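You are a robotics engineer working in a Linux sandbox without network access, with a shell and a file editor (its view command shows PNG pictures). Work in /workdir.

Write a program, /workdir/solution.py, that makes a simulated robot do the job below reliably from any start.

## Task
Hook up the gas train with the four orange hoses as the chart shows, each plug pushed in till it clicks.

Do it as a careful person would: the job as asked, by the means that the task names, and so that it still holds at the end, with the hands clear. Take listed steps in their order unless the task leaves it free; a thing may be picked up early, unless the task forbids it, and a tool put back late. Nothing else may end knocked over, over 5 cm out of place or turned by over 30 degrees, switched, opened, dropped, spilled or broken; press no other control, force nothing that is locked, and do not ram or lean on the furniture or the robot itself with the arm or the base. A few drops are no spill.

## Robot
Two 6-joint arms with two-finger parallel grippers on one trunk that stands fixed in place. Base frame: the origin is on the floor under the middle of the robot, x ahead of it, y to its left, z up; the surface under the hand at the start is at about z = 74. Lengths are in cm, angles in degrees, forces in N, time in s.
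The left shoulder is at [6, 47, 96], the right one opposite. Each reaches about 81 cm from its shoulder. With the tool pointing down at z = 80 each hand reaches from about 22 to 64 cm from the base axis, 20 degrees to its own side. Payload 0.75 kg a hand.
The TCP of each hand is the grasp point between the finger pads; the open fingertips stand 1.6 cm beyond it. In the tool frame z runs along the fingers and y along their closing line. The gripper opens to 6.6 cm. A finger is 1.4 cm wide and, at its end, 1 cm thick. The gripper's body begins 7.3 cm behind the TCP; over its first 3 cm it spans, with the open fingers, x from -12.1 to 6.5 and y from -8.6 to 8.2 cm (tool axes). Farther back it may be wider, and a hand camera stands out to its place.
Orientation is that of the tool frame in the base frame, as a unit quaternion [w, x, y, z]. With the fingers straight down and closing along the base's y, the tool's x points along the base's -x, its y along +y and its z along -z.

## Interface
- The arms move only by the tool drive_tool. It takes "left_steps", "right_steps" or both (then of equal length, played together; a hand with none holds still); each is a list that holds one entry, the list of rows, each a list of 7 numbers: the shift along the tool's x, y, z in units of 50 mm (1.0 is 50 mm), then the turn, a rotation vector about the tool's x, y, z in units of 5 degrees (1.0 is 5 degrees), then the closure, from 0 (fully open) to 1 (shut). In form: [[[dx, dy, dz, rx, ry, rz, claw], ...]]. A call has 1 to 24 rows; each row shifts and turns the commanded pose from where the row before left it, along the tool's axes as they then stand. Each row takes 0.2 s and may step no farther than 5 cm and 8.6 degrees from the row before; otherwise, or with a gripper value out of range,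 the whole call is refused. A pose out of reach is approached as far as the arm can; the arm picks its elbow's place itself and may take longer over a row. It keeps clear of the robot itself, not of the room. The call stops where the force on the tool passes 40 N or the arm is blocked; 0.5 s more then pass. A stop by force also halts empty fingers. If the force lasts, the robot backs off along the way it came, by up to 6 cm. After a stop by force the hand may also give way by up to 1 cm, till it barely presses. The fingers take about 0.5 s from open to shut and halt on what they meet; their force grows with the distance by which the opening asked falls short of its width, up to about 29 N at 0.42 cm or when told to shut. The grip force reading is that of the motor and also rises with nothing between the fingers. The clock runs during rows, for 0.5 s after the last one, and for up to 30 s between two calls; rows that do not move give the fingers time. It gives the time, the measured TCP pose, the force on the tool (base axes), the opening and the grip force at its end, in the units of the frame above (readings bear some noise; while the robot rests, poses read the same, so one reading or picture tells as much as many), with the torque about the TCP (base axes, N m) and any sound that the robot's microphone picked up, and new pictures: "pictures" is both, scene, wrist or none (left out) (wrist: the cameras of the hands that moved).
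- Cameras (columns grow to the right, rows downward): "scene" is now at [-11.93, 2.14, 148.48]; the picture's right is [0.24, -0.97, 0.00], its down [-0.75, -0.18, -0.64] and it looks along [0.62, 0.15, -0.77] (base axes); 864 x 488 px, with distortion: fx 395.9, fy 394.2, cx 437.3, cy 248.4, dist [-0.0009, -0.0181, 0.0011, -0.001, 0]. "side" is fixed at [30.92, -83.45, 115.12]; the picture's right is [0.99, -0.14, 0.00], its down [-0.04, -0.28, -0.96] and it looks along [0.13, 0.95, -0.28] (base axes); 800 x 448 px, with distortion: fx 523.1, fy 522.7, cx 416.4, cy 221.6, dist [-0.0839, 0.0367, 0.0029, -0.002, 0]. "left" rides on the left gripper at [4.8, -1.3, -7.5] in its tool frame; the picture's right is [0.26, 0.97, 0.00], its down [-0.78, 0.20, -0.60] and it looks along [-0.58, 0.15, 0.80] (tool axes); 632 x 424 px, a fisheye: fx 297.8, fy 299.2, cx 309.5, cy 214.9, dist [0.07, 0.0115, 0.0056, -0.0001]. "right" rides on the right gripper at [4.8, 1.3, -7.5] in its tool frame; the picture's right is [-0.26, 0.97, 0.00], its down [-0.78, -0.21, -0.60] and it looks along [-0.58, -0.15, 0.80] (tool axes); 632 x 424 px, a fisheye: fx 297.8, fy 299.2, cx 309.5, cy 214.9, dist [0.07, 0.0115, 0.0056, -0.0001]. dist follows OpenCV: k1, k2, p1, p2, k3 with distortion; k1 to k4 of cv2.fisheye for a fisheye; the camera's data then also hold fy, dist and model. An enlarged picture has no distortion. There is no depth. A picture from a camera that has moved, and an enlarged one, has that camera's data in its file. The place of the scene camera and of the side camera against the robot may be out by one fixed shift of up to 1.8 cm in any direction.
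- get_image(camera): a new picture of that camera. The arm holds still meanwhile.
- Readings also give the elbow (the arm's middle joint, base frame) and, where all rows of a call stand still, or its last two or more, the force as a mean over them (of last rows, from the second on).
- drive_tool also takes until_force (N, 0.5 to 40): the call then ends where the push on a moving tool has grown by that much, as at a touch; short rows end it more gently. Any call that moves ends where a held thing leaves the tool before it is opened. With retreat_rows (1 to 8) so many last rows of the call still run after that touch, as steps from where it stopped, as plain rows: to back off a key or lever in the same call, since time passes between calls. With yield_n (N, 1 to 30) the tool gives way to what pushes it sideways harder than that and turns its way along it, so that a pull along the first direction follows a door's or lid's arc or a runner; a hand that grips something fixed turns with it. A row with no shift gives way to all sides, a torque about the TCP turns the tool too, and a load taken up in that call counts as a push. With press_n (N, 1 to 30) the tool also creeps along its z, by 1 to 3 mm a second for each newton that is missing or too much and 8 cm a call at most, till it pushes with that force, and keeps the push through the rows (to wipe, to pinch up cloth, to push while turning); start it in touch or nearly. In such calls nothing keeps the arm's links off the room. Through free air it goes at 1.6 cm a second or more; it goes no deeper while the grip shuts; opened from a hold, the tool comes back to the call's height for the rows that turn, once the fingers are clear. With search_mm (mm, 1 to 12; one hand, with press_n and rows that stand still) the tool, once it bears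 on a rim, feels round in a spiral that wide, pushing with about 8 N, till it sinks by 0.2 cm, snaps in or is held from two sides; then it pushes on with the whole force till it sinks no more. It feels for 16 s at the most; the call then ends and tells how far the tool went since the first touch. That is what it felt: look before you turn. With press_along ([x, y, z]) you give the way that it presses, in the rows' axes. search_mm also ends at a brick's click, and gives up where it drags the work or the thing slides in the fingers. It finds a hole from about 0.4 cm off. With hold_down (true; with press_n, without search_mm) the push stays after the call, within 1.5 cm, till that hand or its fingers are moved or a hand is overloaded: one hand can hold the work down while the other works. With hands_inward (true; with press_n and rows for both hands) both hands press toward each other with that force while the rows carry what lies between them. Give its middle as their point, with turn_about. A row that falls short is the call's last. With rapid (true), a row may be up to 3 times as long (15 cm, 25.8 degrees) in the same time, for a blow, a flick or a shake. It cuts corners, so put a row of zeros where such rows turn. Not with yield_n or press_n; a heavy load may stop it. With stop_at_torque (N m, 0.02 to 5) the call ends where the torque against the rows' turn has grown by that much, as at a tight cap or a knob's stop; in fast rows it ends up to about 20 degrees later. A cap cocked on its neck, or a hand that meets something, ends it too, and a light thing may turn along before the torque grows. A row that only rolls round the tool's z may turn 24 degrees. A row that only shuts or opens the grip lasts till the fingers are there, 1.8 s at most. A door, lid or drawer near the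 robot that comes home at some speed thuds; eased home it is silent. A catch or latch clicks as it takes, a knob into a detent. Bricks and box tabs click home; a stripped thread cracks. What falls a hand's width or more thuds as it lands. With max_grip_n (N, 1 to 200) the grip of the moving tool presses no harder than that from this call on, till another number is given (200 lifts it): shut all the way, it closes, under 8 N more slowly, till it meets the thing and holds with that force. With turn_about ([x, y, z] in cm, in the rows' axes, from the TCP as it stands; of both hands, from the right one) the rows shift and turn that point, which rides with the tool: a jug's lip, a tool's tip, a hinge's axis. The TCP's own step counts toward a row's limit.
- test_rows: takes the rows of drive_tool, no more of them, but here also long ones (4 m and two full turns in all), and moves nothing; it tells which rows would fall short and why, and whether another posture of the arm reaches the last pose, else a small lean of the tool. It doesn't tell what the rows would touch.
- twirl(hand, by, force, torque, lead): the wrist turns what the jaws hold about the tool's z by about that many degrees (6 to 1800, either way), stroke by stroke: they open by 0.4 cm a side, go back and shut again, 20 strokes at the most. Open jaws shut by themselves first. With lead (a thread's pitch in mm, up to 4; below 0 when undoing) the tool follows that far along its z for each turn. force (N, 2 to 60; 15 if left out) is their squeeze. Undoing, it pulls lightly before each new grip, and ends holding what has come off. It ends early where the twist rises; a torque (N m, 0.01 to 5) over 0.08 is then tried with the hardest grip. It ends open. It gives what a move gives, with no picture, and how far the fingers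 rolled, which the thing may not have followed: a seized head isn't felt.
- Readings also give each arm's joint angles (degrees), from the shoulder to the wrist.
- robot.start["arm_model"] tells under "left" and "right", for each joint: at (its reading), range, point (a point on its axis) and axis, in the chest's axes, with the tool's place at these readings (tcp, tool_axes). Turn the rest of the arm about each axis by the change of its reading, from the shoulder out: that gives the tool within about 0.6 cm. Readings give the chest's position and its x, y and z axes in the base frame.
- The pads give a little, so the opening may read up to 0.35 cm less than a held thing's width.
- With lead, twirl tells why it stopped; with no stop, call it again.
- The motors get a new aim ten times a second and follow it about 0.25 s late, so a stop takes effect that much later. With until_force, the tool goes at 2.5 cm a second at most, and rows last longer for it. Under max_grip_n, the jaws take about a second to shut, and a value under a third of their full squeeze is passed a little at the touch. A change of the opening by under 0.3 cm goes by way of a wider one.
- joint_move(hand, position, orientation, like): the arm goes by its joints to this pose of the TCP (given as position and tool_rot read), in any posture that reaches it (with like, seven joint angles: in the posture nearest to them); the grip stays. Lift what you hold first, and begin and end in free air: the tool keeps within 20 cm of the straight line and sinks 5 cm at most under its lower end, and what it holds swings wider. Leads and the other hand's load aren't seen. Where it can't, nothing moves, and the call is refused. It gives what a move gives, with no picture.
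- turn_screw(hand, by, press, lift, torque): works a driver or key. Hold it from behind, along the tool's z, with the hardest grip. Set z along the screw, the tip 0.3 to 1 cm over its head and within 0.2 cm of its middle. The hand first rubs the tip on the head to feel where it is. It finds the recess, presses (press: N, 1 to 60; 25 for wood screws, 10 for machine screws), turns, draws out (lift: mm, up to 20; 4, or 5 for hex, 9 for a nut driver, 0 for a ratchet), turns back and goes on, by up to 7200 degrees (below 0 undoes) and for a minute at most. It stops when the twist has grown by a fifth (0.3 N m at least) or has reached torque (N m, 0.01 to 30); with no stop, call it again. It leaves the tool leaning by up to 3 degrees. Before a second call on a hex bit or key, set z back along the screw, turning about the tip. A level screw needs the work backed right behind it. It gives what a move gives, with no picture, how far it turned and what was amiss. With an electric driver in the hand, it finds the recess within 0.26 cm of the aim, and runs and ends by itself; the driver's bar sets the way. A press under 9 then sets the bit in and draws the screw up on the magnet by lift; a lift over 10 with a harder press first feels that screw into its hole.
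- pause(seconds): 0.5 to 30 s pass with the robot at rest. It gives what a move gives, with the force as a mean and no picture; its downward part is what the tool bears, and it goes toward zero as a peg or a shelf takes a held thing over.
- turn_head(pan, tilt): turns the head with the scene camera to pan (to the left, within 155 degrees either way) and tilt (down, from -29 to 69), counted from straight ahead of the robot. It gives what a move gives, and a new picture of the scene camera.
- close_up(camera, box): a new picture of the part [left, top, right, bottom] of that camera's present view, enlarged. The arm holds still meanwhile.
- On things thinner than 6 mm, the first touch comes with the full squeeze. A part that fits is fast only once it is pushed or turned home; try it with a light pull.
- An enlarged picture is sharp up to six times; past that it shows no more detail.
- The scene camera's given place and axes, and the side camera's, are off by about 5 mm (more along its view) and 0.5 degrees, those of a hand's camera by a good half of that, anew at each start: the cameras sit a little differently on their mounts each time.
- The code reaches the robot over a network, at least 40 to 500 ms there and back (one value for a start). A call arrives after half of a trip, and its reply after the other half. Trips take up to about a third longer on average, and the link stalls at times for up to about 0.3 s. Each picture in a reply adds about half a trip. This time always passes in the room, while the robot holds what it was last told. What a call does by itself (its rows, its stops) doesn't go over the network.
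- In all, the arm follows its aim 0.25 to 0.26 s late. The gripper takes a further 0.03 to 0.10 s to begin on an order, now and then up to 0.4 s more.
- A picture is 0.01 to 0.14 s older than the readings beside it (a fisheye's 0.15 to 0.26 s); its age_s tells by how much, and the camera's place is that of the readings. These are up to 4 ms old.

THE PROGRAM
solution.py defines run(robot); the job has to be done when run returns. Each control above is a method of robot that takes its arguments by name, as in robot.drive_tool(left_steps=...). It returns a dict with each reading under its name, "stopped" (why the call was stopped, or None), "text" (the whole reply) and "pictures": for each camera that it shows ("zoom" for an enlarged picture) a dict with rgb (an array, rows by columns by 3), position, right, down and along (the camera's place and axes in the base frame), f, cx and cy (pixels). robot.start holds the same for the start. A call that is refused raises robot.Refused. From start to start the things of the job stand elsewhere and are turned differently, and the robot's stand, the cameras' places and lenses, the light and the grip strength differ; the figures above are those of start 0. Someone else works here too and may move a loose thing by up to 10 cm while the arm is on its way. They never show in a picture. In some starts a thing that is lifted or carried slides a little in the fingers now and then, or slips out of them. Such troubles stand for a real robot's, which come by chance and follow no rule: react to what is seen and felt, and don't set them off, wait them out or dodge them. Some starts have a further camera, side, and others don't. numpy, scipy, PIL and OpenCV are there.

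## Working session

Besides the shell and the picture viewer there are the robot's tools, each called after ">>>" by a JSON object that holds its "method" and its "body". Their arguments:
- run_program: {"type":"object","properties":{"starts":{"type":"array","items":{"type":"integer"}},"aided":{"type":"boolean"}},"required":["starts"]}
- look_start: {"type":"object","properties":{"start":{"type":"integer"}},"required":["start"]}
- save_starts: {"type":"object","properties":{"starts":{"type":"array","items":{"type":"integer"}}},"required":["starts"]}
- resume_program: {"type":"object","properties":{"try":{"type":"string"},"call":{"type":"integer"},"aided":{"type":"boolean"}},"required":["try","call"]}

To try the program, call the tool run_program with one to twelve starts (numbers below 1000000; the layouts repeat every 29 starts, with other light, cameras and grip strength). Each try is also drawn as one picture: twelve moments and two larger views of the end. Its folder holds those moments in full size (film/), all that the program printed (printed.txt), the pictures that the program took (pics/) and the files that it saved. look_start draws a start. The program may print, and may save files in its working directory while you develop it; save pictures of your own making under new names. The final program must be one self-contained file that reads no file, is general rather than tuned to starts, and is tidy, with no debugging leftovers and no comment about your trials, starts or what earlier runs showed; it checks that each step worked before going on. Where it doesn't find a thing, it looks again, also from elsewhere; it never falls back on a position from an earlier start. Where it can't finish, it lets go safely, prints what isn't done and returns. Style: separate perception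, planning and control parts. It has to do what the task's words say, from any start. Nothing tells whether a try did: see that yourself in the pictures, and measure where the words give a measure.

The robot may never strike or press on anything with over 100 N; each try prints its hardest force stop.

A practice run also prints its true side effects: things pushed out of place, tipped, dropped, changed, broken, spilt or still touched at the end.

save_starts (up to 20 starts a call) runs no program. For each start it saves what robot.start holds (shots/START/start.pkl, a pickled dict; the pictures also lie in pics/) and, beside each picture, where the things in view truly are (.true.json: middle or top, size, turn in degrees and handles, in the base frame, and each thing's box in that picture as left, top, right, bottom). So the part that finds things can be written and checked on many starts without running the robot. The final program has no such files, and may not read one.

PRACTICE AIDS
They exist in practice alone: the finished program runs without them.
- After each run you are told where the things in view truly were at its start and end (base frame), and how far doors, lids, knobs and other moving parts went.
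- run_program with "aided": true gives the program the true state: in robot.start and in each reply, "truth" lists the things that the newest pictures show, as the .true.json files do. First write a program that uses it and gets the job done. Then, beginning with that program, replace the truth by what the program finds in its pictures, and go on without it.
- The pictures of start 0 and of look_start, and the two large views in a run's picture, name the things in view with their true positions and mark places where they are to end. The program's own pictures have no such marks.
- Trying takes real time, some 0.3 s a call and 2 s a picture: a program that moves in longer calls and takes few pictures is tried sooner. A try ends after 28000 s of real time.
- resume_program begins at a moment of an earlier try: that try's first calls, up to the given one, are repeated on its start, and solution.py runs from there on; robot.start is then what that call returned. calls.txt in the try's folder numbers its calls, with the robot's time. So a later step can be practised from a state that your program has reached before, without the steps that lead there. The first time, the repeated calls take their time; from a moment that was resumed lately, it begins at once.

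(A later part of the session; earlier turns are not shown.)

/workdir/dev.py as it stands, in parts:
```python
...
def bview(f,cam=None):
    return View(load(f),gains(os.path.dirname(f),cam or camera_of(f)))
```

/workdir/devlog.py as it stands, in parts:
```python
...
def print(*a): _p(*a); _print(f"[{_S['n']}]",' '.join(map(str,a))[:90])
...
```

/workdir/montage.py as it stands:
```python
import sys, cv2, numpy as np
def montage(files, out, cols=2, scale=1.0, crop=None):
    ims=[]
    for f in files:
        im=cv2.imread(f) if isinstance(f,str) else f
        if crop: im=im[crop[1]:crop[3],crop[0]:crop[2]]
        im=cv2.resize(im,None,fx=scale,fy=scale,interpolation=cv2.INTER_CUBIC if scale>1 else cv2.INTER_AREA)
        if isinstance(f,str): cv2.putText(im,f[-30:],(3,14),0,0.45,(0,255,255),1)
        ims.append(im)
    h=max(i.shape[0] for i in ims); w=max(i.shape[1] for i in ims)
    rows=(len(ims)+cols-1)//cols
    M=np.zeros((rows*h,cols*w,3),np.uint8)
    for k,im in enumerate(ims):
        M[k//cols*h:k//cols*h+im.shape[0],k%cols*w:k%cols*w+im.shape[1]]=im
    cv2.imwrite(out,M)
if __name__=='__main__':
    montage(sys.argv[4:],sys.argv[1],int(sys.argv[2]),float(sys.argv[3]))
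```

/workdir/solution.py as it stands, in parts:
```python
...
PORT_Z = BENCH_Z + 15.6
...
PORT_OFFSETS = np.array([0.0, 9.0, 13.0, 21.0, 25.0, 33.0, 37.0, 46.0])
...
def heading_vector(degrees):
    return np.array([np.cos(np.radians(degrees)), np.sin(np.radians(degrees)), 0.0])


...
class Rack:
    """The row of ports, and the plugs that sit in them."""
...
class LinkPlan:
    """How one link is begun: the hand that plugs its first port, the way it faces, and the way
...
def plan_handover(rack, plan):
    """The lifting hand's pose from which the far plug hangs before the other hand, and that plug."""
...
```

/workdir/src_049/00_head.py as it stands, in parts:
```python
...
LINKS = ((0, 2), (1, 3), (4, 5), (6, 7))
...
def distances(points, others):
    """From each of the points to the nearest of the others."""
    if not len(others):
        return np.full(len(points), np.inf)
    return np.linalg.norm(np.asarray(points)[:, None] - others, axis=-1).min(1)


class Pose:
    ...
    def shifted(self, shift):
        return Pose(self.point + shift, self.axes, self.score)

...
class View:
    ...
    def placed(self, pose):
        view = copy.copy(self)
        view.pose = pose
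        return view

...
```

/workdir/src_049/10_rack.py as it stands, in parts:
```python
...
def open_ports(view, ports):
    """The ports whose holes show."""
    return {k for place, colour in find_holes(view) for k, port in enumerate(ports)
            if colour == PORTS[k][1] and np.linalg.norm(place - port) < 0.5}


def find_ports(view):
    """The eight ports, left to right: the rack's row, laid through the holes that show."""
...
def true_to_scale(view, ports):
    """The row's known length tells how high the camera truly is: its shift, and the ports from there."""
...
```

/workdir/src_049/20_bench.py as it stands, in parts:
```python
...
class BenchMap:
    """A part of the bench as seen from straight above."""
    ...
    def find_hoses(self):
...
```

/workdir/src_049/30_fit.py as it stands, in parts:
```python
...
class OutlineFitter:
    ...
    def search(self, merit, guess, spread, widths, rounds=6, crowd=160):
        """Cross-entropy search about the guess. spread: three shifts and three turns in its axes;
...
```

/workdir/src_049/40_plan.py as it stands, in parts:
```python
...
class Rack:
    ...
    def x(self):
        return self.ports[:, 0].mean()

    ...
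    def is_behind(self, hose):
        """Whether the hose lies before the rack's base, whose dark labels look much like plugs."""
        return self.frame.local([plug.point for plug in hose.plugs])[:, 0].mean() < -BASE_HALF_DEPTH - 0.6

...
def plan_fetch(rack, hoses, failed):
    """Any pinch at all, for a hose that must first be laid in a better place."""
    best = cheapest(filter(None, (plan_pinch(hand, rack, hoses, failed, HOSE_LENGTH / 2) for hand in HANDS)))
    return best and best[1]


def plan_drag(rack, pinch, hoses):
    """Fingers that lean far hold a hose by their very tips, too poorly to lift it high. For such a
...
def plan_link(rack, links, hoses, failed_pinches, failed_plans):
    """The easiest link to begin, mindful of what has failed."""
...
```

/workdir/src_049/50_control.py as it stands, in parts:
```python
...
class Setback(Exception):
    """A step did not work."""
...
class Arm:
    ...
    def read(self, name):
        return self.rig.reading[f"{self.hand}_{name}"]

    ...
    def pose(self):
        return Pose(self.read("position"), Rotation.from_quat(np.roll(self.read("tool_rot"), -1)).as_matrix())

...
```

View /workdir/v/a404.png

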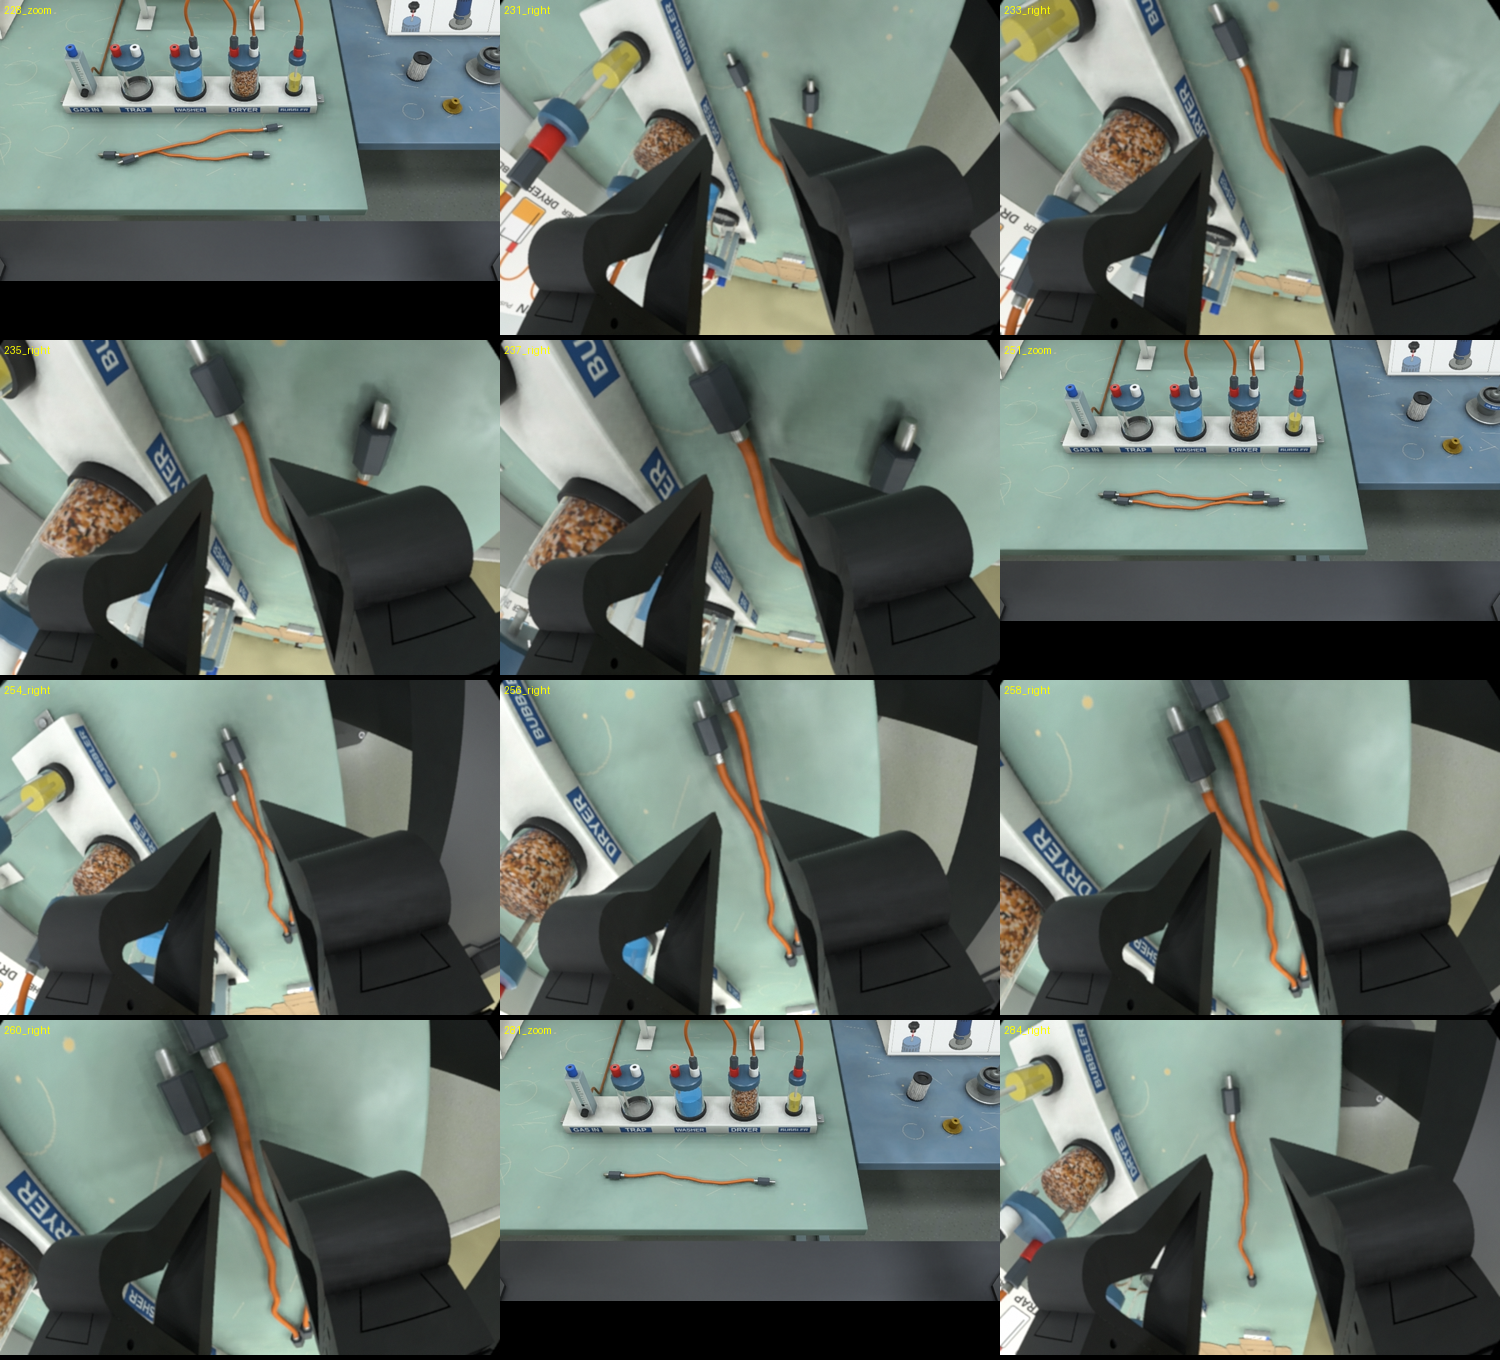

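```bash
cd /workdir && ls runs | sed 's/_start.*//' | uniq -c | tail -16; for d in runs/03[6-9]_* runs/04*; do n=$(grep -c "Setback.*left the tool" $d/printed.txt 2>/dev/null); [ "$n" != 0 ] && [ -n "$n" ] && echo "$d $(grep 'Setback.*left the tool' $d/printed.txt | cut -c1-70 | tr '\n' '|') notdone=$(grep -c 'Not done' $d/printed.txt)"; done; cat show.sh seg.sh; sed -n 1,80p devlog.py
```

```text
      4 031
      4 032
      4 033
      4 034
      4 035
      8 036
     12 040
      4 041
      4 042
     12 043
      4 044
     12 045
     12 046
      4 047
      1 048
     12 049
runs/036_start132 [396] Setback: stopped in row 10 (right hand): the held thing left the| notdone=0
runs/040_start245 [256] Setback: stopped in row 2 (left hand): the held thing left the t| notdone=1
runs/041_start217 [667] Setback: stopped in row 5 (left hand): the held thing left the t| notdone=0
runs/041_start245 [546] Setback: stopped in row 1 (left hand): the held thing left the t| notdone=0
runs/045_start333 [345] Setback: stopped in row 1 (left hand): the held thing left the t| notdone=2
runs/045_start336 [364] Setback: stopped in row 21 (left hand): the held thing left the | notdone=0
runs/046_start334 [474] Setback: stopped in row 1 (right hand): the held thing left the | notdone=1
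runs/046_start343 [342] Setback: stopped in row 4 (left hand): the held thing left the t| notdone=0
runs/047_start334 [380] Setback: stopped in row 23 (right hand): the held thing left the| notdone=0
runs/049_start404 Setback: stopped in row 9 (right hand): the held thing left the tool; | notdone=1
runs/049_start406 Setback: stopped in row 5 (left hand): the held thing left the tool; t| notdone=0
#!/bin/sh
for d in "$@"; do echo "--- $d"; grep "PLAN\|Setback\|Not done\|ARCH\|swing\|unplug\|bring_\|stopped\|pop\|thud\|Trace" $d/log.txt | cut -c1-140; grep line_up $d/log.txt | sed 's/.*line_up ((\(.*\)), .*/\1/' | sort | uniq -c | tr '\n' ';'; echo; done
#!/bin/sh
awk -F'[][]' -v a=$2 -v b=$3 '{split($2,x," "); if (x[1]>=a && x[1]<=b) print}' runs/$1/log.txt | cut -c1-${4:-230}


# ---- dev logging ----
import pickle as _pk, time as _tm
np.set_printoptions(precision=2,suppress=True,linewidth=220)
_S={'n':0,'pic':0,'t':0,'truth':[],'rec':[],'last':None}
_LOG=open('log.txt','w'); _print=print
def _p(*a): _print(f"[{_S['n']:3d} {_S['t']:5.0f}s]",*a,file=_LOG,flush=True)
def print(*a): _p(*a); _print(f"[{_S['n']}]",' '.join(map(str,a))[:90])
class _Spy:
    def __init__(s,robot): s._r=robot; s.start=robot.start; s.Refused=robot.Refused
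    def __getattr__(s,name):
        f=getattr(s._r,name)
        def g(**k):
            r=f(**k); _S['n']+=1; _S['t']=r.get('time',_S['t'])
            T=r.get('truth')
            if T and r.get('pictures'): _S['truth']=[t for t in (T['things'] if isinstance(T,dict) else T) if t['name']=='hose plug']
            if name in('drive_tool','joint_move','pause'):
                _S['last']=r
                x=[l for l in r['text'].split('\n') if not l.startswith(('left_','right_','time','chest','head','stops so far')) and 'joints allow' not in l]
                hs=[h for h in HANDS if h+'_steps' in k or k.get('hand')==h]
                _p('   ',' | '.join(f"{h[0]} {np.array(r[h+'_position'])} F{np.round(r[h+'_wrist_force']).astype(int)} w{r[h+'_width']} q{np.round(r[h+'_joint angles']).astype(int)[[0,1,3,4,5,6]]}" for h in hs),x or '')
            return r
        return g
def _near(p):
    if not _S['truth']: return ''
    t=min(_S['truth'],key=lambda t:np.linalg.norm(np.array(t['centre'])-p)); return f"true {t['centre']} yaw {t['yaw']} tilt {t['tilt']}"
def _wrapfit(cls,name):
    f=getattr(cls,name); depth=_S.setdefault('d',[0])
    def g(self,guess,*a,**k):
        depth[0]+=1; t=_tm.process_time(); r=f(self,guess,*a,**k); depth[0]-=1
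        if depth[0]==0:
            _p(cls.__name__,name,'None' if r is None else f"{r.point} {r.axis} s{r.score:.2f} d{r.point-guess.point}",_near(guess.point if r is None else r.point) if cls is PlugFinder else '')
            L=_S['last']
            _S['rec'].append(dict(cls=cls.__name__,fn=name,n=_S['n'],cam=self.view.pose.point,centre=self.view.centre,guess=(guess.point,guess.axes),args=a,colour=getattr(self,'colour',None),res=r and (r.point,r.axes,float(r.score)),truth=_S['truth'],
                 tools={h:(L[h+'_position'],L[h+'_tool_rot'],L[h+'_width']) for h in HANDS}))
            _pk.dump(_S['rec'],open('rec.pkl','wb'))
        return r
    setattr(cls,name,g)
for _c in (PlugFinder,PortFinder):
    for _n in ('find','refine','locate'): _wrapfit(_c,_n)
_pi=PortFinder.__init__
def _pinit(self,view,colour): _pi(self,view,colour); self.colour=colour
PortFinder.__init__=_pinit
def _wrap(cls,name,show=None):
    f=cls.__dict__[name]; st=isinstance(f,staticmethod); f=f.__func__ if st else f
    def g(*a,**k):
        if show is None: _p('==',name,[x for x in a if isinstance(x,(int,float,str))])
        r=f(*a,**k)
        if show: _p(name,show(r,*a))
        return r
    setattr(cls,name,staticmethod(g) if st else g)
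for _n in list(Job.__dict__):
    if _n in ('survey_by_hand','pinch_hose','touch_bench','take_plug','catch_plug','spot_hanging_plug','hand_over','plug_in','recover','finish_link','begin_link','swing_forward','push_home','plug_in_anew','lift_forward','drag_hose','draw_plug'): _wrap(Job,_n)
_ma=BenchMap.matches
def _matches(self,hoses,plug,reach):
    r=list(_ma(self,hoses,plug,reach)); b=cheapest(r); _p('MATCH',b and (round(b[0],2),b[1].world(plug.point)-plug.point,round(heading_of(b[1].axes[:,0])))); return r
BenchMap.matches=_matches
_wrap(BenchMap,'snap_to_hose',lambda r,*a:r)
_wrap(BenchMap,'find_hoses',lambda r,*a:[([p.point[:2].round(1).tolist() for p in h.plugs],round(h.covered,2)) for h in r])
def _sight(r,job,arm,port,held,mouth,*a):
    held,mouth=held.pose,mouth.pose; P=arm.pose@held; n=P.along(NOSE_END)-mouth.point; ah=unit(across(arm.pose.axis,mouth.axis)); B=np.array([ah,np.cross(mouth.axis,ah),mouth.axis])
    return f"nose(ahead,left,up) {B@n} tilt {np.degrees(B@P.axis)[:2].round(0)} held {GRIPPED_PLUG.local(held.point)} {np.degrees(GRIPPED_PLUG.axes.T@held.axis)[:2].round(0)}"
_wrap(Job,'sight',_sight)
_wrap(Job,'inspect_grip',lambda r,arm,h:f"before {GRIPPED_PLUG.local(h.point)} after {GRIPPED_PLUG.local(r.point)} {np.degrees(GRIPPED_PLUG.axes.T@r.axis)[:2].round(0)} w{arm.width}")
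_wrap(Job,'line_up',lambda r,*a:(a[-1],r))
_op=open_ports
def open_ports(*a):
    r=_op(*a); _p('OPEN',sorted(r)); return r
_fa=find_arch
def find_arch(*a):
    r=_fa(*a); _p('ARCH',r); return r
_pl=plan_link
def plan_link(*a):
    t=_tm.process_time(); p=_pl(*a)
    if p: _p('PLAN',p.link,p.hand,'heading',p.heading,'arch',p.arch,'pinch',p.pinch.spot,'long',p.pinch.long_end,'hd',round(p.pinch.heading),'tip',p.pinch.tip,'lean',p.pinch.lean,'open',round(p.pinch.opening,1),'cpu',round(_tm.process_time()-t,1))
    return p
_run=run
def run(robot):
    try: _run(_Spy(robot))
```

```bash
cd /workdir && cat > /tmp/ho.py <<'E'
import sys; sys.path.insert(0,'/workdir')
from solution import *
for rx,y0 in ((52.5,36),(47.5,31),(52.5,16),(47.5,16)):
    rack=Rack(np.array([[rx,y0-o,PORT_Z] for o in PORT_OFFSETS]))
    for hand,heading in (("left",-20),("left",0),("right",20)):
        class P: tip=0; long_end=23.0
        plan=LinkPlan((0,2),hand,heading,P)
        lifted,line,plug=plan_handover(rack,plan)
        d=heading_vector(plan.arch)
        print(rx,y0,hand,heading,"arch",plan.arch,"giver",lifted.point.round(1),"plug",plug.point.round(1),"straight end",(plug.point+31*d).round(1)[:2])
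E
python3 /tmp/ho.py
```

```text
52.5 36 left -20 arch -132.0 giver [ 28.9  -7.1 107.2] plug [38.5  3.5 89. ] straight end [ 17.8 -19.5]
52.5 36 left 0 arch -125.0 giver [ 30.3  -8.2 107.2] plug [38.5  3.5 89. ] straight end [ 20.7 -21.9]
52.5 36 right 20 arch 132.0 giver [ 28.9   7.1 107.2] plug [38.5 -3.5 89. ] straight end [17.8 19.5]
47.5 31 left -20 arch -132.0 giver [ 23.9  -7.1 107.2] plug [33.5  3.5 89. ] straight end [ 12.8 -19.5]
47.5 31 left 0 arch -125.0 giver [ 25.3  -8.2 107.2] plug [33.5  3.5 89. ] straight end [ 15.7 -21.9]
47.5 31 right 20 arch 132.0 giver [ 23.9   7.1 107.2] plug [33.5 -3.5 89. ] straight end [12.8 19.5]
52.5 16 left -20 arch -132.0 giver [ 28.9  -7.1 107.2] plug [38.5  3.5 89. ] straight end [ 17.8 -19.5]
52.5 16 left 0 arch -125.0 giver [ 30.3  -8.2 107.2] plug [38.5  3.5 89. ] straight end [ 20.7 -21.9]
52.5 16 right 20 arch 132.0 giver [ 28.9   7.1 107.2] plug [38.5 -3.5 89. ] straight end [17.8 19.5]
47.5 16 left -20 arch -132.0 giver [ 23.9  -7.1 107.2] plug [33.5  3.5 89. ] straight end [ 12.8 -19.5]
47.5 16 left 0 arch -125.0 giver [ 25.3  -8.2 107.2] plug [33.5  3.5 89. ] straight end [ 15.7 -21.9]
47.5 16 right 20 arch 132.0 giver [ 23.9   7.1 107.2] plug [33.5 -3.5 89. ] straight end [12.8 19.5]
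```

```bash
cd /workdir && for d in runs/036_start132 runs/040_start245 runs/041_start217 runs/041_start245 runs/045_start333 runs/045_start336 runs/046_start334 runs/046_start343 runs/047_start334; do echo "=== $d"; n=$(grep -n "Setback.*left the tool" $d/log.txt | head -1 | cut -d: -f1); head -$n $d/log.txt | grep "PLAN" | tail -1 | cut -c1-200; head -$n $d/log.txt | grep -v "Finder\|sight" | tail -7 | cut -c1-200; tail -n +$n $d/log.txt | grep find_hoses | head -1 | cut -c1-220; done
```

```text
=== runs/036_start132
[362   711s] PLAN (0, 2) right heading 30 arch 132.0 pinch [20.8   4.31 74.37] long 25.5 hd -94 tip 15 lean -26 open 2.8 cpu 2.9
[387   768s]     r [44.07 -3.79 92.96] F[-10  -6   4] w5.0 q[  55   24  104 -106   21  122] 
[389   772s]     r [44.11 -4.22 92.47] F[-11  -4   6] w4.93 q[  56   24  107 -120   25  133] 
[391   777s]     r [44.42 -4.23 92.5 ] F[-12  -3   9] w4.91 q[  55   24  105 -112   23  127] 
[393   782s]     r [44.24 -4.21 92.2 ] F[-12  -1  11] w4.84 q[  56   25  107 -123   27  137] 
[395   787s]     r [44.79 -4.5  91.89] F[-7  4  8] w1.54 q[  55   26  107 -124   26  139] 
[396   789s]     l [ 22.44   7.25 104.05] F[-1  4 -3] w0.54 q[ 74  -2 102 -16  56  32] | r [42.22 -6.43 91.56] F[-2 -4  2] w0.0 q[  58   22  112 -112   29  130] ['stopped in row 10 (right hand): the h
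[396   789s] Setback: stopped in row 10 (right hand): the held thing left the tool; the commanded pose is now the measured one
[409   819s] find_hoses [([[28.0, 15.3], [28.2, -15.3]], 0.04)]
=== runs/040_start245
[146   330s] PLAN (1, 3) left heading -5 arch -130.0 pinch [ 31.88 -15.18  74.37] long 23.5 hd 89 tip 0 lean 0 open 2.8 cpu 3.2
[251   550s]     l [50.39  5.81 91.85] F[-1  0 11] w1.36 q[ 53  33  83 -59  38  84] 
[252   551s]     l [50.37  5.81 91.8 ] F[-1 -1 14] w1.36 q[ 53  33  83 -59  38  83] 
[253   552s]     l [50.3   5.89 91.38] F[-2  1 13] w1.37 q[ 53  34  83 -59  38  83] 
[254   553s]     l [50.22  5.88 91.04] F[-2 -2 14] w1.4 q[ 53  34  83 -59  38  84] 
[255   554s]     l [50.22  5.9  90.83] F[ 3 -6 15] w1.38 q[ 53  34  83 -59  38  84] 
[256   556s]     l [49.49  6.2  89.12] F[-2  2  2] w0.03 q[ 53  35  84 -58  38  84] ['stopped in row 2 (left hand): the held thing left the tool; the commanded pose is now the measured one']
[256   556s] Setback: stopped in row 2 (left hand): the held thing left the tool; the commanded pose is now the measured one
[515  1234s] find_hoses [([[38.9, -9.4], [39.5, 21.2]], 0.08), ([[40.5, 29.0], [43.4, -1.5]], 0.09)]
=== runs/041_start217
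[641  1458s] PLAN (4, 5) right heading 5 arch 130.0 pinch [43.04  0.04 74.37] long 18.5 hd -105 tip 0 lean 13 open 2.8 cpu 2.7
[661  1501s]     r [26.47 -2.34 90.66] F[-1 -7  1] w6.59 q[ 88  36  95 -77  78 110] 
[662  1501s] == take_plug [5]
[663  1506s]     r [30.84 -5.21 89.04] F[0 2 0] w5.02 q[ 82  36 100 -80  74 108] 
[665  1510s]     r [35.09 -5.95 87.76] F[-2 -7  2] w5.02 q[ 76  38  98 -81  70 104] 
[666  1510s] == grip_plug []
[667  1515s]     r [35.16 -5.93 87.72] F[ 0 -1  0] w1.39 q[ 76  38  98 -81  70 103] ['stopped in row 5 (left hand): the held thing left the tool; the commanded pose is now the measured one']
[667  1515s] Setback: stopped in row 5 (left hand): the held thing left the tool; the commanded pose is now the measured one
[677  1532s] find_hoses [([[39.0, -5.7]], 0.24), ([[29.0, -6.7]], 0.33)]
=== runs/041_start245
[272   679s] PLAN (1, 3) right heading 20 arch 132.0 pinch [31.93 12.09 74.37] long 23.5 hd -91 tip 0 lean 0 open 2.8 cpu 3.5
[541  1283s]     l [50.44 17.19 91.49] F[ 0 -2 13] w1.47 q[ 50  29  95 -71  54 110] 
[542  1284s]     l [50.42 17.16 91.43] F[ 1  0 15] w1.4 q[ 51  29  95 -71  54 110] 
[543  1285s]     l [50.4  17.12 91.36] F[ 1 -1 18] w1.41 q[ 51  29  95 -71  54 110] 
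[544  1286s]     l [50.38 17.11 91.32] F[ 2 -2 20] w1.4 q[ 51  29  95 -71  54 110] 
[545  1288s]     l [50.27 17.13 90.66] F[ 4 -4 15] w1.46 q[ 50  30  95 -71  54 110] 
[546  1288s]     l [49.29 17.06 88.73] F[-2  1  1] w0.0 q[ 51  31  96 -69  53 110] ['stopped in row 1 (left hand): the held thing left the tool; the commanded pose is now the measured one']
[546  1288s] Setback: stopped in row 1 (left hand): the held thing left the tool; the commanded pose is now the measured one
[601  1407s] find_hoses [([[37.1, -12.4], [34.8, 17.4]], 0.07), ([[38.8, -9.4], [39.5, 21.2]], 0.26), ([[43.3, -1.5], [40.4, 29.0]], 0.09)]
=== runs/045_start333
[322   633s] PLAN (4, 5) right heading 5 arch 130.0 pinch [38.07 -3.25 74.37] long 24.5 hd 80 tip 0 lean -20 open 2.8 cpu 2.3
[341   660s]     l [38.89 -5.03 76.34] F[ 1 -1  2] w0.48 q[ 63  60  51 -19  57 152] 
[342   662s]     l [37.59 -4.16 78.91] F[  5 -10  -2] w0.46 q[ 64  55  55 -19  60 152] 
[342   662s] == hand_over []
[343   668s]     l [35.2  -1.18 90.61] F[ 0 -1 -3] w0.46 q[ 62  55  31  -9  99 112] 
[344   673s]     l [ 29.87   5.45 106.04] F[ 4 -7  1] w0.41 q[63  8 83 -8 66 28] 
[345   674s]     l [ 29.77   5.5  106.19] F[-1  2 -2] w0.0 q[63  8 84 -8 66 28] ['heard: thud', 'stopped in row 1 (left hand): the held thing left the tool; the commanded pose is now the measured one'
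[345   674s] Setback: stopped in row 1 (left hand): the held thing left the tool; the commanded pose is now the measured one
[351   683s] find_hoses [([[43.0, -18.4], [42.0, 12.2]], 0.12), ([[37.0, -0.9]], 0.09)]
=== runs/045_start336
[347   715s] PLAN (6, 7) right heading 5 arch 130.0 pinch [37.49  8.23 74.37] long 17.5 hd 83 tip 0 lean -13 open 2.8 cpu 1.5
[360   736s]     l [38.31 10.77 76.02] F[-2  2  4] w2.73 q[ 52  38  94 -15  40 146] 
[361   737s]     l [38.31 10.78 76.02] F[-2  2  5] w2.74 q[ 52  38  94 -15  40 146] 
[362   739s]     l [38.32 10.73 75.99] F[-2  3  6] w0.52 q[ 52  39  94 -15  40 146] 
[363   741s]     l [37.26 10.99 79.26] F[ 4 -5 -3] w0.45 q[ 53  34  95 -14  44 146] 
[363   741s] == hand_over []
[364   745s]     l [33.21  9.77 88.57] F[-4  5 -1] w0.0 q[ 58  30  80 -10  76 127] ['stopped in row 21 (left hand): the held thing left the tool; the commanded pose is now the measured one']
[364   745s] Setback: stopped in row 21 (left hand): the held thing left the tool; the commanded pose is now the measured one
[370   754s] find_hoses [([[40.3, 24.2], [27.9, -3.9]], 0.07)]
=== runs/046_start334
[447   995s] PLAN (0, 2) left heading 5 arch -120.0 pinch [44.14  2.43 74.37] long 25.5 hd 103 tip 0 lean -26 open 1.9 cpu 2.2
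[466  1029s] == spot_hanging_plug [5]
[467  1034s]     l [25.44  1.72 94.19] F[-1  6  1] w6.56 q[ 88  35  85 -66  84 111] 
[468  1036s]     l [27.02  0.55 93.09] F[-1  7  0] w6.56 q[ 86  38  82 -66  82 111] 
[470  1041s]     l [26.3   3.74 93.36] F[ 0 -6 -2] w6.56 q[ 87  33  91 -67  82 114] 
[472  1046s]     l [26.64 -3.11 93.11] F[0 9 0] w6.56 q[ 87  45  69 -66  86 105] 
[474  1050s]     l [26.64 -3.15 93.12] F[0 0 0] w6.56 q[ 87  45  69 -66  86 105] ['heard: thud, thud, thud', 'stopped in row 1 (right hand): the held thing left the tool; the commanded pose is now the
[474  1050s] Setback: stopped in row 1 (right hand): the held thing left the tool; the commanded pose is now the measured one
[484  1068s] find_hoses []
=== runs/046_start343
[326   688s] PLAN (6, 7) right heading -5 arch 120.0 pinch [ 27.22 -11.17  74.37] long 25.5 hd -74 tip 15 lean -20 open 2.8 cpu 1.9
[337   708s]     l [29.11 -9.67 76.58] F[-2  6  2] w2.8 q[ 61  61  50  26  60 -22] 
[338   709s]     l [29.05 -9.71 76.17] F[-4  9  2] w2.8 q[ 61  61  50  26  60 -22] 
[339   710s]     l [29.06 -9.84 76.06] F[-4 12  6] w2.79 q[ 61  62  49  26  61 -22] 
[340   711s]     l [29.06 -9.85 76.06] F[-5 10  3] w2.8 q[ 61  62  49  26  61 -22] 
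[341   712s]     l [29.06 -9.86 76.06] F[-4 10  6] w2.8 q[ 61  62  49  26  61 -22] 
[342   714s]     l [28.96 -9.96 75.98] F[-4  8  2] w0.01 q[ 61  62  49  26  61 -22] ['stopped in row 4 (left hand): the held thing left the tool; the commanded pose is now the measured one']
[342   714s] Setback: stopped in row 4 (left hand): the held thing left the tool; the commanded pose is now the measured one
[348   725s] find_hoses [([[25.1, -7.8], [37.9, -35.7]], 0.04)]
=== runs/047_start334
[361   768s] PLAN (0, 2) left heading 5 arch -120.0 pinch [44.02  1.94 74.37] long 25.5 hd 101 tip 15 lean -26 open 1.9 cpu 1.2
[376   789s]     r [44.95 -0.75 75.78] F[-8 -8  6] w1.91 q[ 51  49  78 -10  24 -45] 
[377   790s]     r [44.96 -0.75 75.78] F[-9 -9  8] w1.91 q[ 51  49  78 -10  24 -45] 
[378   792s]     r [45.05 -0.74 75.49] F[-4 -6  5] w0.52 q[ 51  50  78 -11  24 -44] 
[379   794s]     r [43.73 -2.55 78.06] F[ 6  6 -4] w0.52 q[ 51  43  85 -12  23 -44] 
[379   794s] == hand_over []
[380   799s]     r [ 33.32  -5.45 104.29] F[-4 -6 -2] w0.02 q[ 55  12  80   4  65 -17] ['heard: thud', 'stopped in row 23 (right hand): the held thing left the tool; the commanded pose is now the meas
[380   799s] Setback: stopped in row 23 (right hand): the held thing left the tool; the commanded pose is now the measured one
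[386   808s] find_hoses [([[28.1, -17.7], [36.4, 11.7]], 0.09)]
```

```bash
cd /workdir && cat dev.py | head -50; cat > /tmp/drags.py <<'E'
import sys,glob,json,os,re; sys.path.insert(0,'/workdir')
from solution import *
from PIL import Image
np.set_printoptions(precision=1,suppress=True,linewidth=200)
for d in sorted(glob.glob('/workdir/runs/049_*')):
    names=sorted(os.path.basename(p)[:-4] for p in glob.glob(d+'/pics/*.png'))
    kinds=''.join({'scene':'S','zoom':'z','left':'l','right':'r','side':'x'}[n.split('_')[1]] for n in names)
    print(d[-3:],kinds[4:])
E
python3 /tmp/drags.py; cat runs/049_start404/pics/228_zoom.json
```

```text
import glob, json, pickle, sys, time
for _f in sorted(glob.glob('/workdir/src/*.py')): exec(compile(open(_f).read(),_f,'exec'))
np.set_printoptions(precision=2,suppress=True,linewidth=200)
from montage import montage
def load(f):
    f=f.replace('.png','').replace('.json','')
    p=json.load(open(f+'.json')); p['rgb']=cv2.imread(f+'.png')[:,:,::-1].copy(); return p
def true_plugs(s):
    T={}
    for f in glob.glob(f'/workdir/shots/{s%29}/pics/*.true.json'):
        for t in json.load(open(f))['things']:
            if t['name']=='hose plug': T[tuple(t['centre'])]=t
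    return list(T.values())
def draw(view,fits,scale=1.0,gamma=0.7):
    im=(255*(view.rgb[:,:,::-1]/255.)**gamma).astype(np.uint8); im=cv2.resize(im,None,fx=scale,fy=scale,interpolation=cv2.INTER_CUBIC)
    for outline,f in fits:
        if f is None: continue
        eye=(f.axes.T@(view.pose.point-f.point))[None]
        for ends,w,_,rnd,dark in outline(eye):
            P=view.project(ends[0]@f.axes.T+f.point); w=np.broadcast_to(w,(1,len(P)))[0]
            for (a,b),k in zip(P,w):
                if k>0: cv2.line(im,tuple(np.round(((a+.5)*scale-.5)*16).astype(int)),tuple(np.round(((b+.5)*scale-.5)*16).astype(int)),(0,255,0) if dark>0 else (255,0,255),1,cv2.LINE_AA,4)
    return im
def records(d):
    """recorded fits of a try, each with its view"""
    R=pickle.load(open(d+'/rec.pkl','rb')); Z=[(f,json.load(open(f))) for f in sorted(glob.glob(d+'/pics/*_zoom.json'))]
    for r in R:
        m=[f for f,j in Z if np.allclose(j['position'],r['cam'],atol=.006) and np.allclose([j['cx'],j['cy']],r['centre'],atol=.06)]
        r['file']=m[0] if m else None
    return R
import os,functools
@functools.lru_cache(None)
def gains(d,cam): return colour_gains(View(load(f'{d}/000_{cam}.png')))
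def camera_of(f):
    n=os.path.basename(f)
    if 'zoom' not in n: return n[4:].split('.')[0]
    p=json.load(open(f.replace('.png','.json')))['position']
    if p[2]>135: return 'scene'
    return None
def bview(f,cam=None):
    return View(load(f),gains(os.path.dirname(f),cam or camera_of(f)))
400 SzllllzzzzzzzzzzzzSzzzzzSzzzzzzzzzzSzllllzzzzzzzzzSzzzzzSzzzzzzzzzzzSzrrrrzzzzzzzzzzzzSzzzzzSzzzzzzzzzzzSzrrrrzzzzzzzzSzzzzzSzzzzzzzzzzzzzzzzzzSz
401 SzllllzzzzzzzzzzzSzzzzzzzzzSzllllzzzzzzzzzzSzzzzzSzzzzzzzzzzzSzllllzzzzzzzzzSzzzzzzzzzSzllllzzzzzzzzzzzSzzzzzSzzzzzzzzzzSz
402 SzllllzzzzzzzzzzzzzzSzzzzzzzzzzzzzzzzSzllllzzzzzzzzzzSzzzzzzzSzzzzzzzzzSzrrrrzzzzzzzzzzzzSzzzzzzzzzzzzzSzrrrrSzrrrrzzzzzzzzzzzzzzzzSzzzzzSzzzzzSzzzzzzzzzzzzSz
403 SzrrrrzzzzzzzzzzzzSzzzzzzzzzzzSzrrrrzzzzzzzzzSzzzzzzSzzzzzzzzzzzSzllllzzzzzzzzzzzzzzzzzzzzSzzzzzzSzzzzzzzzzzzzzzzzzzzzzzzSzrrrrSzrrrrzzzzzzzzzzzSzzzzzzSzzzzzzzzzzzzzzzzzzzSz
404 SzllllzzzzzzzzSzzzzzzzzzSzllllzzzzzzzzzSzzzzzzzzzzzzSzrrrrSzrrrrSzrrrrzzzzzzzzzzzSzzzzzSzzzzzzzzzzSzlrSzlrSzlrSz
405 SzrrrrzzzzzzzzzzzSzzzzzzzzzSzrrrrzzzzzzzzzSzzzzzzzzSzzzzzSzzzzzzzzzzzSzllllzzzzzzzzzSzzzzzzzzzzzSzrrrrSzrrrrzzzzzzzzSzzzzzzzzzzzSz
406 SzllllzzzzzzzzSzzzzzzzzzzzzzSzllllzzzzzzzzSzzzzzzzzzSzllllzzzzzzzzzzzSzzzzzzzzzzzzSzllllSzllllSzllllzzzzzzzzzzzzzzSzzzzzzzzzzzSz
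407 SzllllzzzzzzzzzzzzzzzSzzzzzSzzzzzzzzzzSzrrrrzzzzzzzzzSzzzzzzzzzSzllllzzzzzzzzzSzzzzzzzzzzzzzzzzzSzrrrrzzzzzzzzSzzzzzSzzzzzzzzzzSz
408 SzllllzzzzzzzzzSzzzzzzzzzzSzrrrrrzzzzzzzzzzSzzzzzSzzzzzSzzzzzzzzzzSzllllzzzzzzzzzzzzzzzzzzzzzzzSzzzzzzzzzzSzllllSzllllSzllllzzzzzzzzzSzzzzzzzzzzzzSz
409 SzrrrrzzzzzzzzzzzzzzzzzzzzzzzSzzzzzSzzzzzSzzzzzzzzzzSzrrrrzzzzzzzzSzzzzzzzzzzzSzllllzzzzzzzzzzSzzzzzSzzzzzzzzzSzrrrrSzrrrrzzzzzzzzzzzzzzzSzzzzzzSzzzzzzzzzzzzzzzzzzzSz
410 SzrrrrzzzzzzzzzzSzzzzzzzzzzzSzrrrrzzzzzzzzzSzzzzzzzzzzSzllllzzzzzzzzzzSzzzzzzzzzzSzrrrrSzrrrrzzzzzzzzzzzzzSzzzzzSzzzzzzzzzzSz
411 SzllllzzzzzzzzzzSzzzzzSzzzzzzzzzzSzrrrrzzzzzzzzzzSzzzzzzzzzSzrrrrzzzzzzzzzzzSzzzzzSzzzzzSzzzzzzzzzSzllllzzzzzzzzzzSzzzzzzzzzzzSz
{"position": [-11.86, -0.0, 148.26], "right": [-0.0001, -1.0, 0.0], "down": [-0.7877, 0.0001, -0.616], "along": [0.616, -0.0001, -0.7877], "f": 734.6, "cx": 431.8, "cy": 217.3, "age_s": 0.104}
```

```bash
cd /workdir && cat > /tmp/r404.py <<'E'
exec(open('/workdir/dev.py').read())
import re
def replay(d):
    names=sorted(os.path.basename(p)[:-4] for p in glob.glob(d+'/pics/*.png'))
    zs=[names[i+1] for i,n in enumerate(names) if n.endswith('scene') and i>3]
    v=bview(f'{d}/pics/{zs[0]}.png'); sh,ports=true_to_scale(v,find_ports(v)); rack=Rack(ports)
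    kinds=''.join({'scene':'S','zoom':'z','left':'l','right':'r','side':'x'}[n.split('_')[1]] for n in names)
    for m in re.finditer(r'Sz[lr]{4,}(?=S)',kinds):
        for z in (names[m.start()+1],names[m.end()+1]):
            v=bview(f'{d}/pics/{z}.png'); v=v.placed(v.pose.shifted(sh))
            op=open_ports(v,rack.ports); rack.plugged=set(range(8))-op
            links=[l for l in LINKS if not rack.plugged>=set(l)]
            hoses=[h for h in BenchMap(v,*rack.forecourt).find_hoses() if rack.is_behind(h)]
            plan=plan_link(rack,links,hoses,[],[]); p=plan.pinch if plan else plan_fetch(rack,hoses,[])
            left=[h for h in hoses if distances([p.spot],h.line)[0]>0]
            lying=[q for h in left for q in h.line]
            up=plan_drag(rack,p,left)
            print(d[-3:],z,'rackx %.1f'%rack.x,[([q.point[:2].round(1).tolist() for q in h.plugs],round(h.covered,2)) for h in hoses],'|',p.hand,p.spot[:2],'idx',p.index,'tip',p.tip,'lean',p.lean,'open %.1f'%p.opening,'free %.1f'%distances(p.piece[4:5],lying)[0],'drag',up and (up.spot[:2],up.tip,round(distances(up.piece,lying).min(),1)))
for d in sorted(glob.glob('/workdir/runs/049_*')): replay(d)
E
time python3 /tmp/r404.py
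```

```text
402 387_zoom rackx 47.3 [([[39.3, 1.7], [38.4, 32.2]], 0.04)] | right [39.06  5.2 ] idx 3 tip 0 lean -26 open 2.3 free inf drag (array([33.06,  5.2 ]), 15, np.float64(inf))
402 412_zoom rackx 47.3 [([[36.7, 30.9], [32.2, 0.9]], 0.04)] | right [31.78  6.72] idx 7 tip 15 lean 0 open 2.8 free inf drag None
403 481_zoom rackx 52.2 [([[43.7, 25.1], [42.9, -5.4]], 0.08)] | right [42.76 -1.54] idx 3 tip 15 lean -13 open 2.8 free inf drag None
403 504_zoom rackx 52.2 [([[42.6, 23.6], [36.4, -6.2]], 0.06)] | right [36.25 -0.27] idx 7 tip 0 lean 0 open 2.8 free inf drag None
404 228_zoom rackx 53.3 [([[36.3, 24.7], [44.3, -4.7]], 0.06), ([[37.3, -1.7], [37.3, 28.8]], 1.0)] | right [43.41  0.05] idx 5 tip 30 lean -13 open 2.8 free 6.0 drag None
404 251_zoom rackx 53.3 [([[35.9, 25.8], [35.6, -4.7]], 0.05), ([[37.3, -1.7], [37.3, 28.9]], 0.08)] | right [35.34  1.15] idx 7 tip 0 lean -8 open 1.9 free 2.0 drag None
404 251_zoom rackx 53.3 [([[35.9, 25.8], [35.6, -4.7]], 0.05), ([[37.3, -1.7], [37.3, 28.9]], 0.08)] | right [35.34  1.15] idx 7 tip 0 lean -8 open 1.9 free 2.0 drag None
404 281_zoom rackx 53.3 [([[35.7, -2.7], [37.2, 27.8]], 0.05)] | right [35.73  1.78] idx 5 tip 0 lean -8 open 2.8 free inf drag None
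405 390_zoom rackx 52.5 [([[45.0, -19.7], [40.1, 10.6]], 0.05)] | right [ 44.19 -16.31] idx 3 tip 0 lean -20 open 2.8 free inf drag (array([ 40.19, -16.31]), 0, np.float64(inf))
405 413_zoom rackx 52.5 [([[40.6, 10.7], [40.9, -20.0]], 0.05)] | right [ 40.36 -14.23] idx 7 tip 0 lean -8 open 2.8 free inf drag None
406 338_zoom rackx 53.2 [([[45.8, -15.0], [46.2, 15.7]], 0.1)] | left [46.15 10.72] idx 5 tip 30 lean 13 open 1.9 free inf drag None
406 361_zoom rackx 53.2 [([[45.8, -14.9], [46.2, 15.7]], 0.13)] | left [46.35 10.84] idx 5 tip 30 lean 13 open 1.9 free inf drag None
406 361_zoom rackx 53.2 [([[45.8, -14.9], [46.2, 15.7]], 0.13)] | left [46.35 10.84] idx 5 tip 30 lean 13 open 1.9 free inf drag None
406 382_zoom rackx 53.2 [([[45.8, -14.6], [46.5, 16.1]], 0.12)] | left [46.39  5.19] idx 17 tip 0 lean 13 open 1.9 free inf drag None
408 408_zoom rackx 46.6 [([[40.1, -30.1], [37.9, 0.4]], 0.07)] | left [37.97 -4.44] idx 5 tip 15 lean 20 open 2.8 free inf drag (array([32.97, -4.44]), 15, np.float64(inf))
408 430_zoom rackx 46.6 [([[38.5, 1.0], [40.1, -29.5]], 0.09)] | left [38.45 -2.45] idx 3 tip 0 lean 20 open 2.2 free inf drag (array([30.45, -2.45]), 0, np.float64(inf))
408 430_zoom rackx 46.6 [([[38.5, 1.0], [40.1, -29.5]], 0.09)] | left [38.45 -2.45] idx 3 tip 0 lean 20 open 2.2 free inf drag (array([30.45, -2.45]), 0, np.float64(inf))
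408 452_zoom rackx 46.6 [([[37.8, -27.1], [28.7, 2.0]], 0.07)] | left [29.74 -2.7 ] idx 5 tip 0 lean 0 open 2.8 free inf drag None
409 437_zoom rackx 52.3 [([[45.0, 27.4], [43.1, -3.1]], 0.08)] | right [43.15  0.71] idx 3 tip 15 lean -20 open 2.8 free inf drag (array([33.15,  0.71]), 0, np.float64(inf))
409 459_zoom rackx 52.3 [([[43.8, 26.0], [33.9, -3.0]], 0.05)] | right [34.8   1.92] idx 5 tip 0 lean -8 open 2.8 free inf drag None
410 320_zoom rackx 53.1 [([[45.5, 25.8], [44.7, -4.9]], 0.05)] | right [44.52 -0.88] idx 3 tip 0 lean -26 open 2.8 free inf drag (array([35.52, -0.88]), 0, np.float64(inf))
410 343_zoom rackx 53.1 [([[44.9, 24.6], [38.4, -5.5]], 0.04)] | right [38.85 -0.89] idx 5 tip 0 lean -8 open 2.8 free inf drag None
real	0m45.708s
user	0m44.258s
sys	0m1.861s
```

```bash
cd /workdir && cat > /tmp/st.py <<'E'
import glob,re,collections
T=collections.defaultdict(list)
for f in sorted(glob.glob('/workdir/runs/03[2-9]_*/log.txt')+glob.glob('/workdir/runs/04[0-7]_*/log.txt')):
    L=open(f).read().split('\n'); plan=None
    for i,l in enumerate(L):
        if ' PLAN ' in l: plan=re.search(r'long (\S+) hd \S+ tip (\S+) lean (\S+) open (\S+)',l).groups()
        if '== hand_over' in l and plan:
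            w=float(re.search(r' w([\d.]+) ',L[i-1]).group(1)); slip=False
            for m in L[i+1:]:
                if '== plug_in' in m: break
                if 'Setback' in m: slip='left the tool' in m; break
            T[(abs(int(plan[2])),float(plan[3])<2.5)].append((w,slip,float(plan[0]),f.split('/')[3]))
for k in sorted(T):
    v=T[k]; ws=sorted(x[0] for x in v)
    print('lean',k[0],'crowded',k[1],'n',len(v),'w min/10%/med',ws[0],ws[len(ws)//10],ws[len(ws)//2],'slips',[x for x in v if x[1]])
E
python3 /tmp/st.py
```

```text
lean 0 crowded False n 161 w min/10%/med 0.48 0.5 0.53 slips []
lean 0 crowded True n 12 w min/10%/med 0.48 0.5 0.53 slips []
lean 8 crowded False n 64 w min/10%/med 0.48 0.5 0.54 slips []
lean 8 crowded True n 13 w min/10%/med 0.49 0.51 0.54 slips []
lean 13 crowded False n 55 w min/10%/med 0.39 0.51 0.55 slips [(0.39, True, 18.5, '041_start217'), (0.45, True, 17.5, '045_start336')]
lean 13 crowded True n 13 w min/10%/med 0.51 0.53 0.56 slips []
lean 20 crowded False n 22 w min/10%/med 0.46 0.52 0.55 slips [(0.46, True, 24.5, '045_start333')]
lean 20 crowded True n 8 w min/10%/med 0.49 0.49 0.55 slips []
lean 26 crowded False n 4 w min/10%/med 0.54 0.54 0.56 slips [(0.56, True, 25.5, '036_start132')]
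lean 26 crowded True n 10 w min/10%/med 0.49 0.52 0.54 slips [(0.54, True, 25.5, '046_start334'), (0.52, True, 25.5, '047_start334')]
```

```bash
cd /workdir && grep -n "joint_move" runs/049_start400/calls.txt; n=$(grep -n joint_move runs/049_start400/calls.txt | head -1 | cut -d: -f1); sed -n "$((n-45)),$((n+12))p" runs/049_start400/calls.txt | tr '\n' ';'; echo; ls runs/049_start400/pics | grep png | tr '\n' ' '; ls runs/049_start400/film
```

```text
90:90 207.5 s joint_move
45 109.8 s drive_tool;46 109.9 s close_up;47 114.5 s drive_tool;48 114.6 s close_up;49 119.4 s drive_tool;50 119.6 s close_up;51 124.5 s drive_tool;52 124.7 s close_up;53 128.7 s drive_tool;54 130.0 s drive_tool;55 131.1 s drive_tool;56 132.2 s drive_tool;57 133.2 s drive_tool;58 134.3 s drive_tool;59 135.3 s drive_tool;60 137.6 s drive_tool;61 140.5 s drive_tool;62 142.9 s drive_tool;63 148.8 s drive_tool;64 149.7 s drive_tool;65 150.8 s turn_head;66 151.0 s close_up;67 158.6 s drive_tool;68 159.8 s drive_tool;69 159.9 s close_up;70 164.8 s drive_tool;71 164.9 s close_up;72 169.3 s drive_tool;73 169.5 s close_up;74 174.0 s drive_tool;75 174.1 s close_up;76 179.7 s drive_tool;77 181.9 s drive_tool;78 183.4 s drive_tool;79 185.6 s drive_tool;80 187.9 s drive_tool;81 189.3 s drive_tool;82 191.8 s drive_tool;83 193.8 s drive_tool;84 195.6 s drive_tool;85 196.9 s drive_tool;86 198.1 s drive_tool;87 199.6 s drive_tool;88 201.2 s drive_tool;89 206.6 s drive_tool;90 207.5 s joint_move;91 208.7 s turn_head;92 208.9 s close_up;93 215.3 s drive_tool;94 216.8 s drive_tool;95 216.9 s close_up;96 222.0 s drive_tool;97 222.1 s close_up;98 226.7 s drive_tool;99 226.9 s close_up;100 231.7 s drive_tool;101 231.8 s close_up;102 237.8 s drive_tool;
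000_left.png 000_right.png 000_scene.png 000_side.png 002_scene.png 003_zoom.png 007_left.png 009_left.png 012_left.png 014_left.png 031_zoom.png 034_zoom.png 036_zoom.png 040_zoom.png 043_zoom.png 051_zoom.png 054_zoom.png 058_zoom.png 060_zoom.png 063_zoom.png 065_zoom.png 068_zoom.png 084_scene.png 085_zoom.png 089_zoom.png 091_zoom.png 094_zoom.png 096_zoom.png 115_scene.png 116_zoom.png 119_zoom.png 122_zoom.png 124_zoom.png 126_zoom.png 130_zoom.png 132_zoom.png 136_zoom.png 138_zoom.png 140_zoom.png 155_scene.png 156_zoom.png 159_left.png 162_left.png 164_left.png 166_left.png 180_zoom.png 182_zoom.png 185_zoom.png 187_zoom.png 194_zoom.png 196_zoom.png 199_zoom.png 201_zoom.png 204_zoom.png 217_scene.png 218_zoom.png 221_zoom.png 223_zoom.png 225_zoom.png 228_zoom.png 240_scene.png 241_zoom.png 244_zoom.png 246_zoom.png 248_zoom.png 251_zoom.png 254_zoom.png 256_zoom.png 259_zoom.png 261_zoom.png 264_zoom.png 266_zoom.png 280_scene.png 281_zoom.png 284_right.png 286_right.png 288_right.png 290_right.png 302_zoom.png 304_zoom.png 306_zoom.png 308_zoom.png 311_zoom.png 313_zoom.png 319_zoom.png 322_zoom.png 325_zoom.png 327_zoom.png 329_zoom.png 331_zoom.png 345_scene.png 346_zoom.png 349_zoom.png 351_zoom.png 353_zoom.png 355_zoom.png 366_scene.png 367_zoom.png 370_zoom.png 372_zoom.png 374_zoom.png 376_zoom.png 379_zoom.png 382_zoom.png 385_zoom.png 387_zoom.png 393_zoom.png 395_zoom.png 409_scene.png 410_zoom.png 414_right.png 416_right.png 418_right.png 420_right.png 433_zoom.png 435_zoom.png 437_zoom.png 439_zoom.png 445_zoom.png 447_zoom.png 451_zoom.png 453_zoom.png 466_scene.png 467_zoom.png 470_zoom.png 472_zoom.png 474_zoom.png 476_zoom.png 490_scene.png 491_zoom.png 494_zoom.png 496_zoom.png 498_zoom.png 500_zoom.png 503_zoom.png 505_zoom.png 508_zoom.png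 510_zoom.png 517_zoom.png 519_zoom.png 521_zoom.png 527_zoom.png 529_zoom.png 531_zoom.png 537_zoom.png 539_zoom.png 541_zoom.png 556_scene.png 557_zoom.png 00_0s.png
01_62s.png
02_115s.png
03_160s.png
04_251s.png
05_385s.png
06_546s.png
07_680s.png
08_780s.png
09_879s.png
10_1011s.png
11_1143s.png
```

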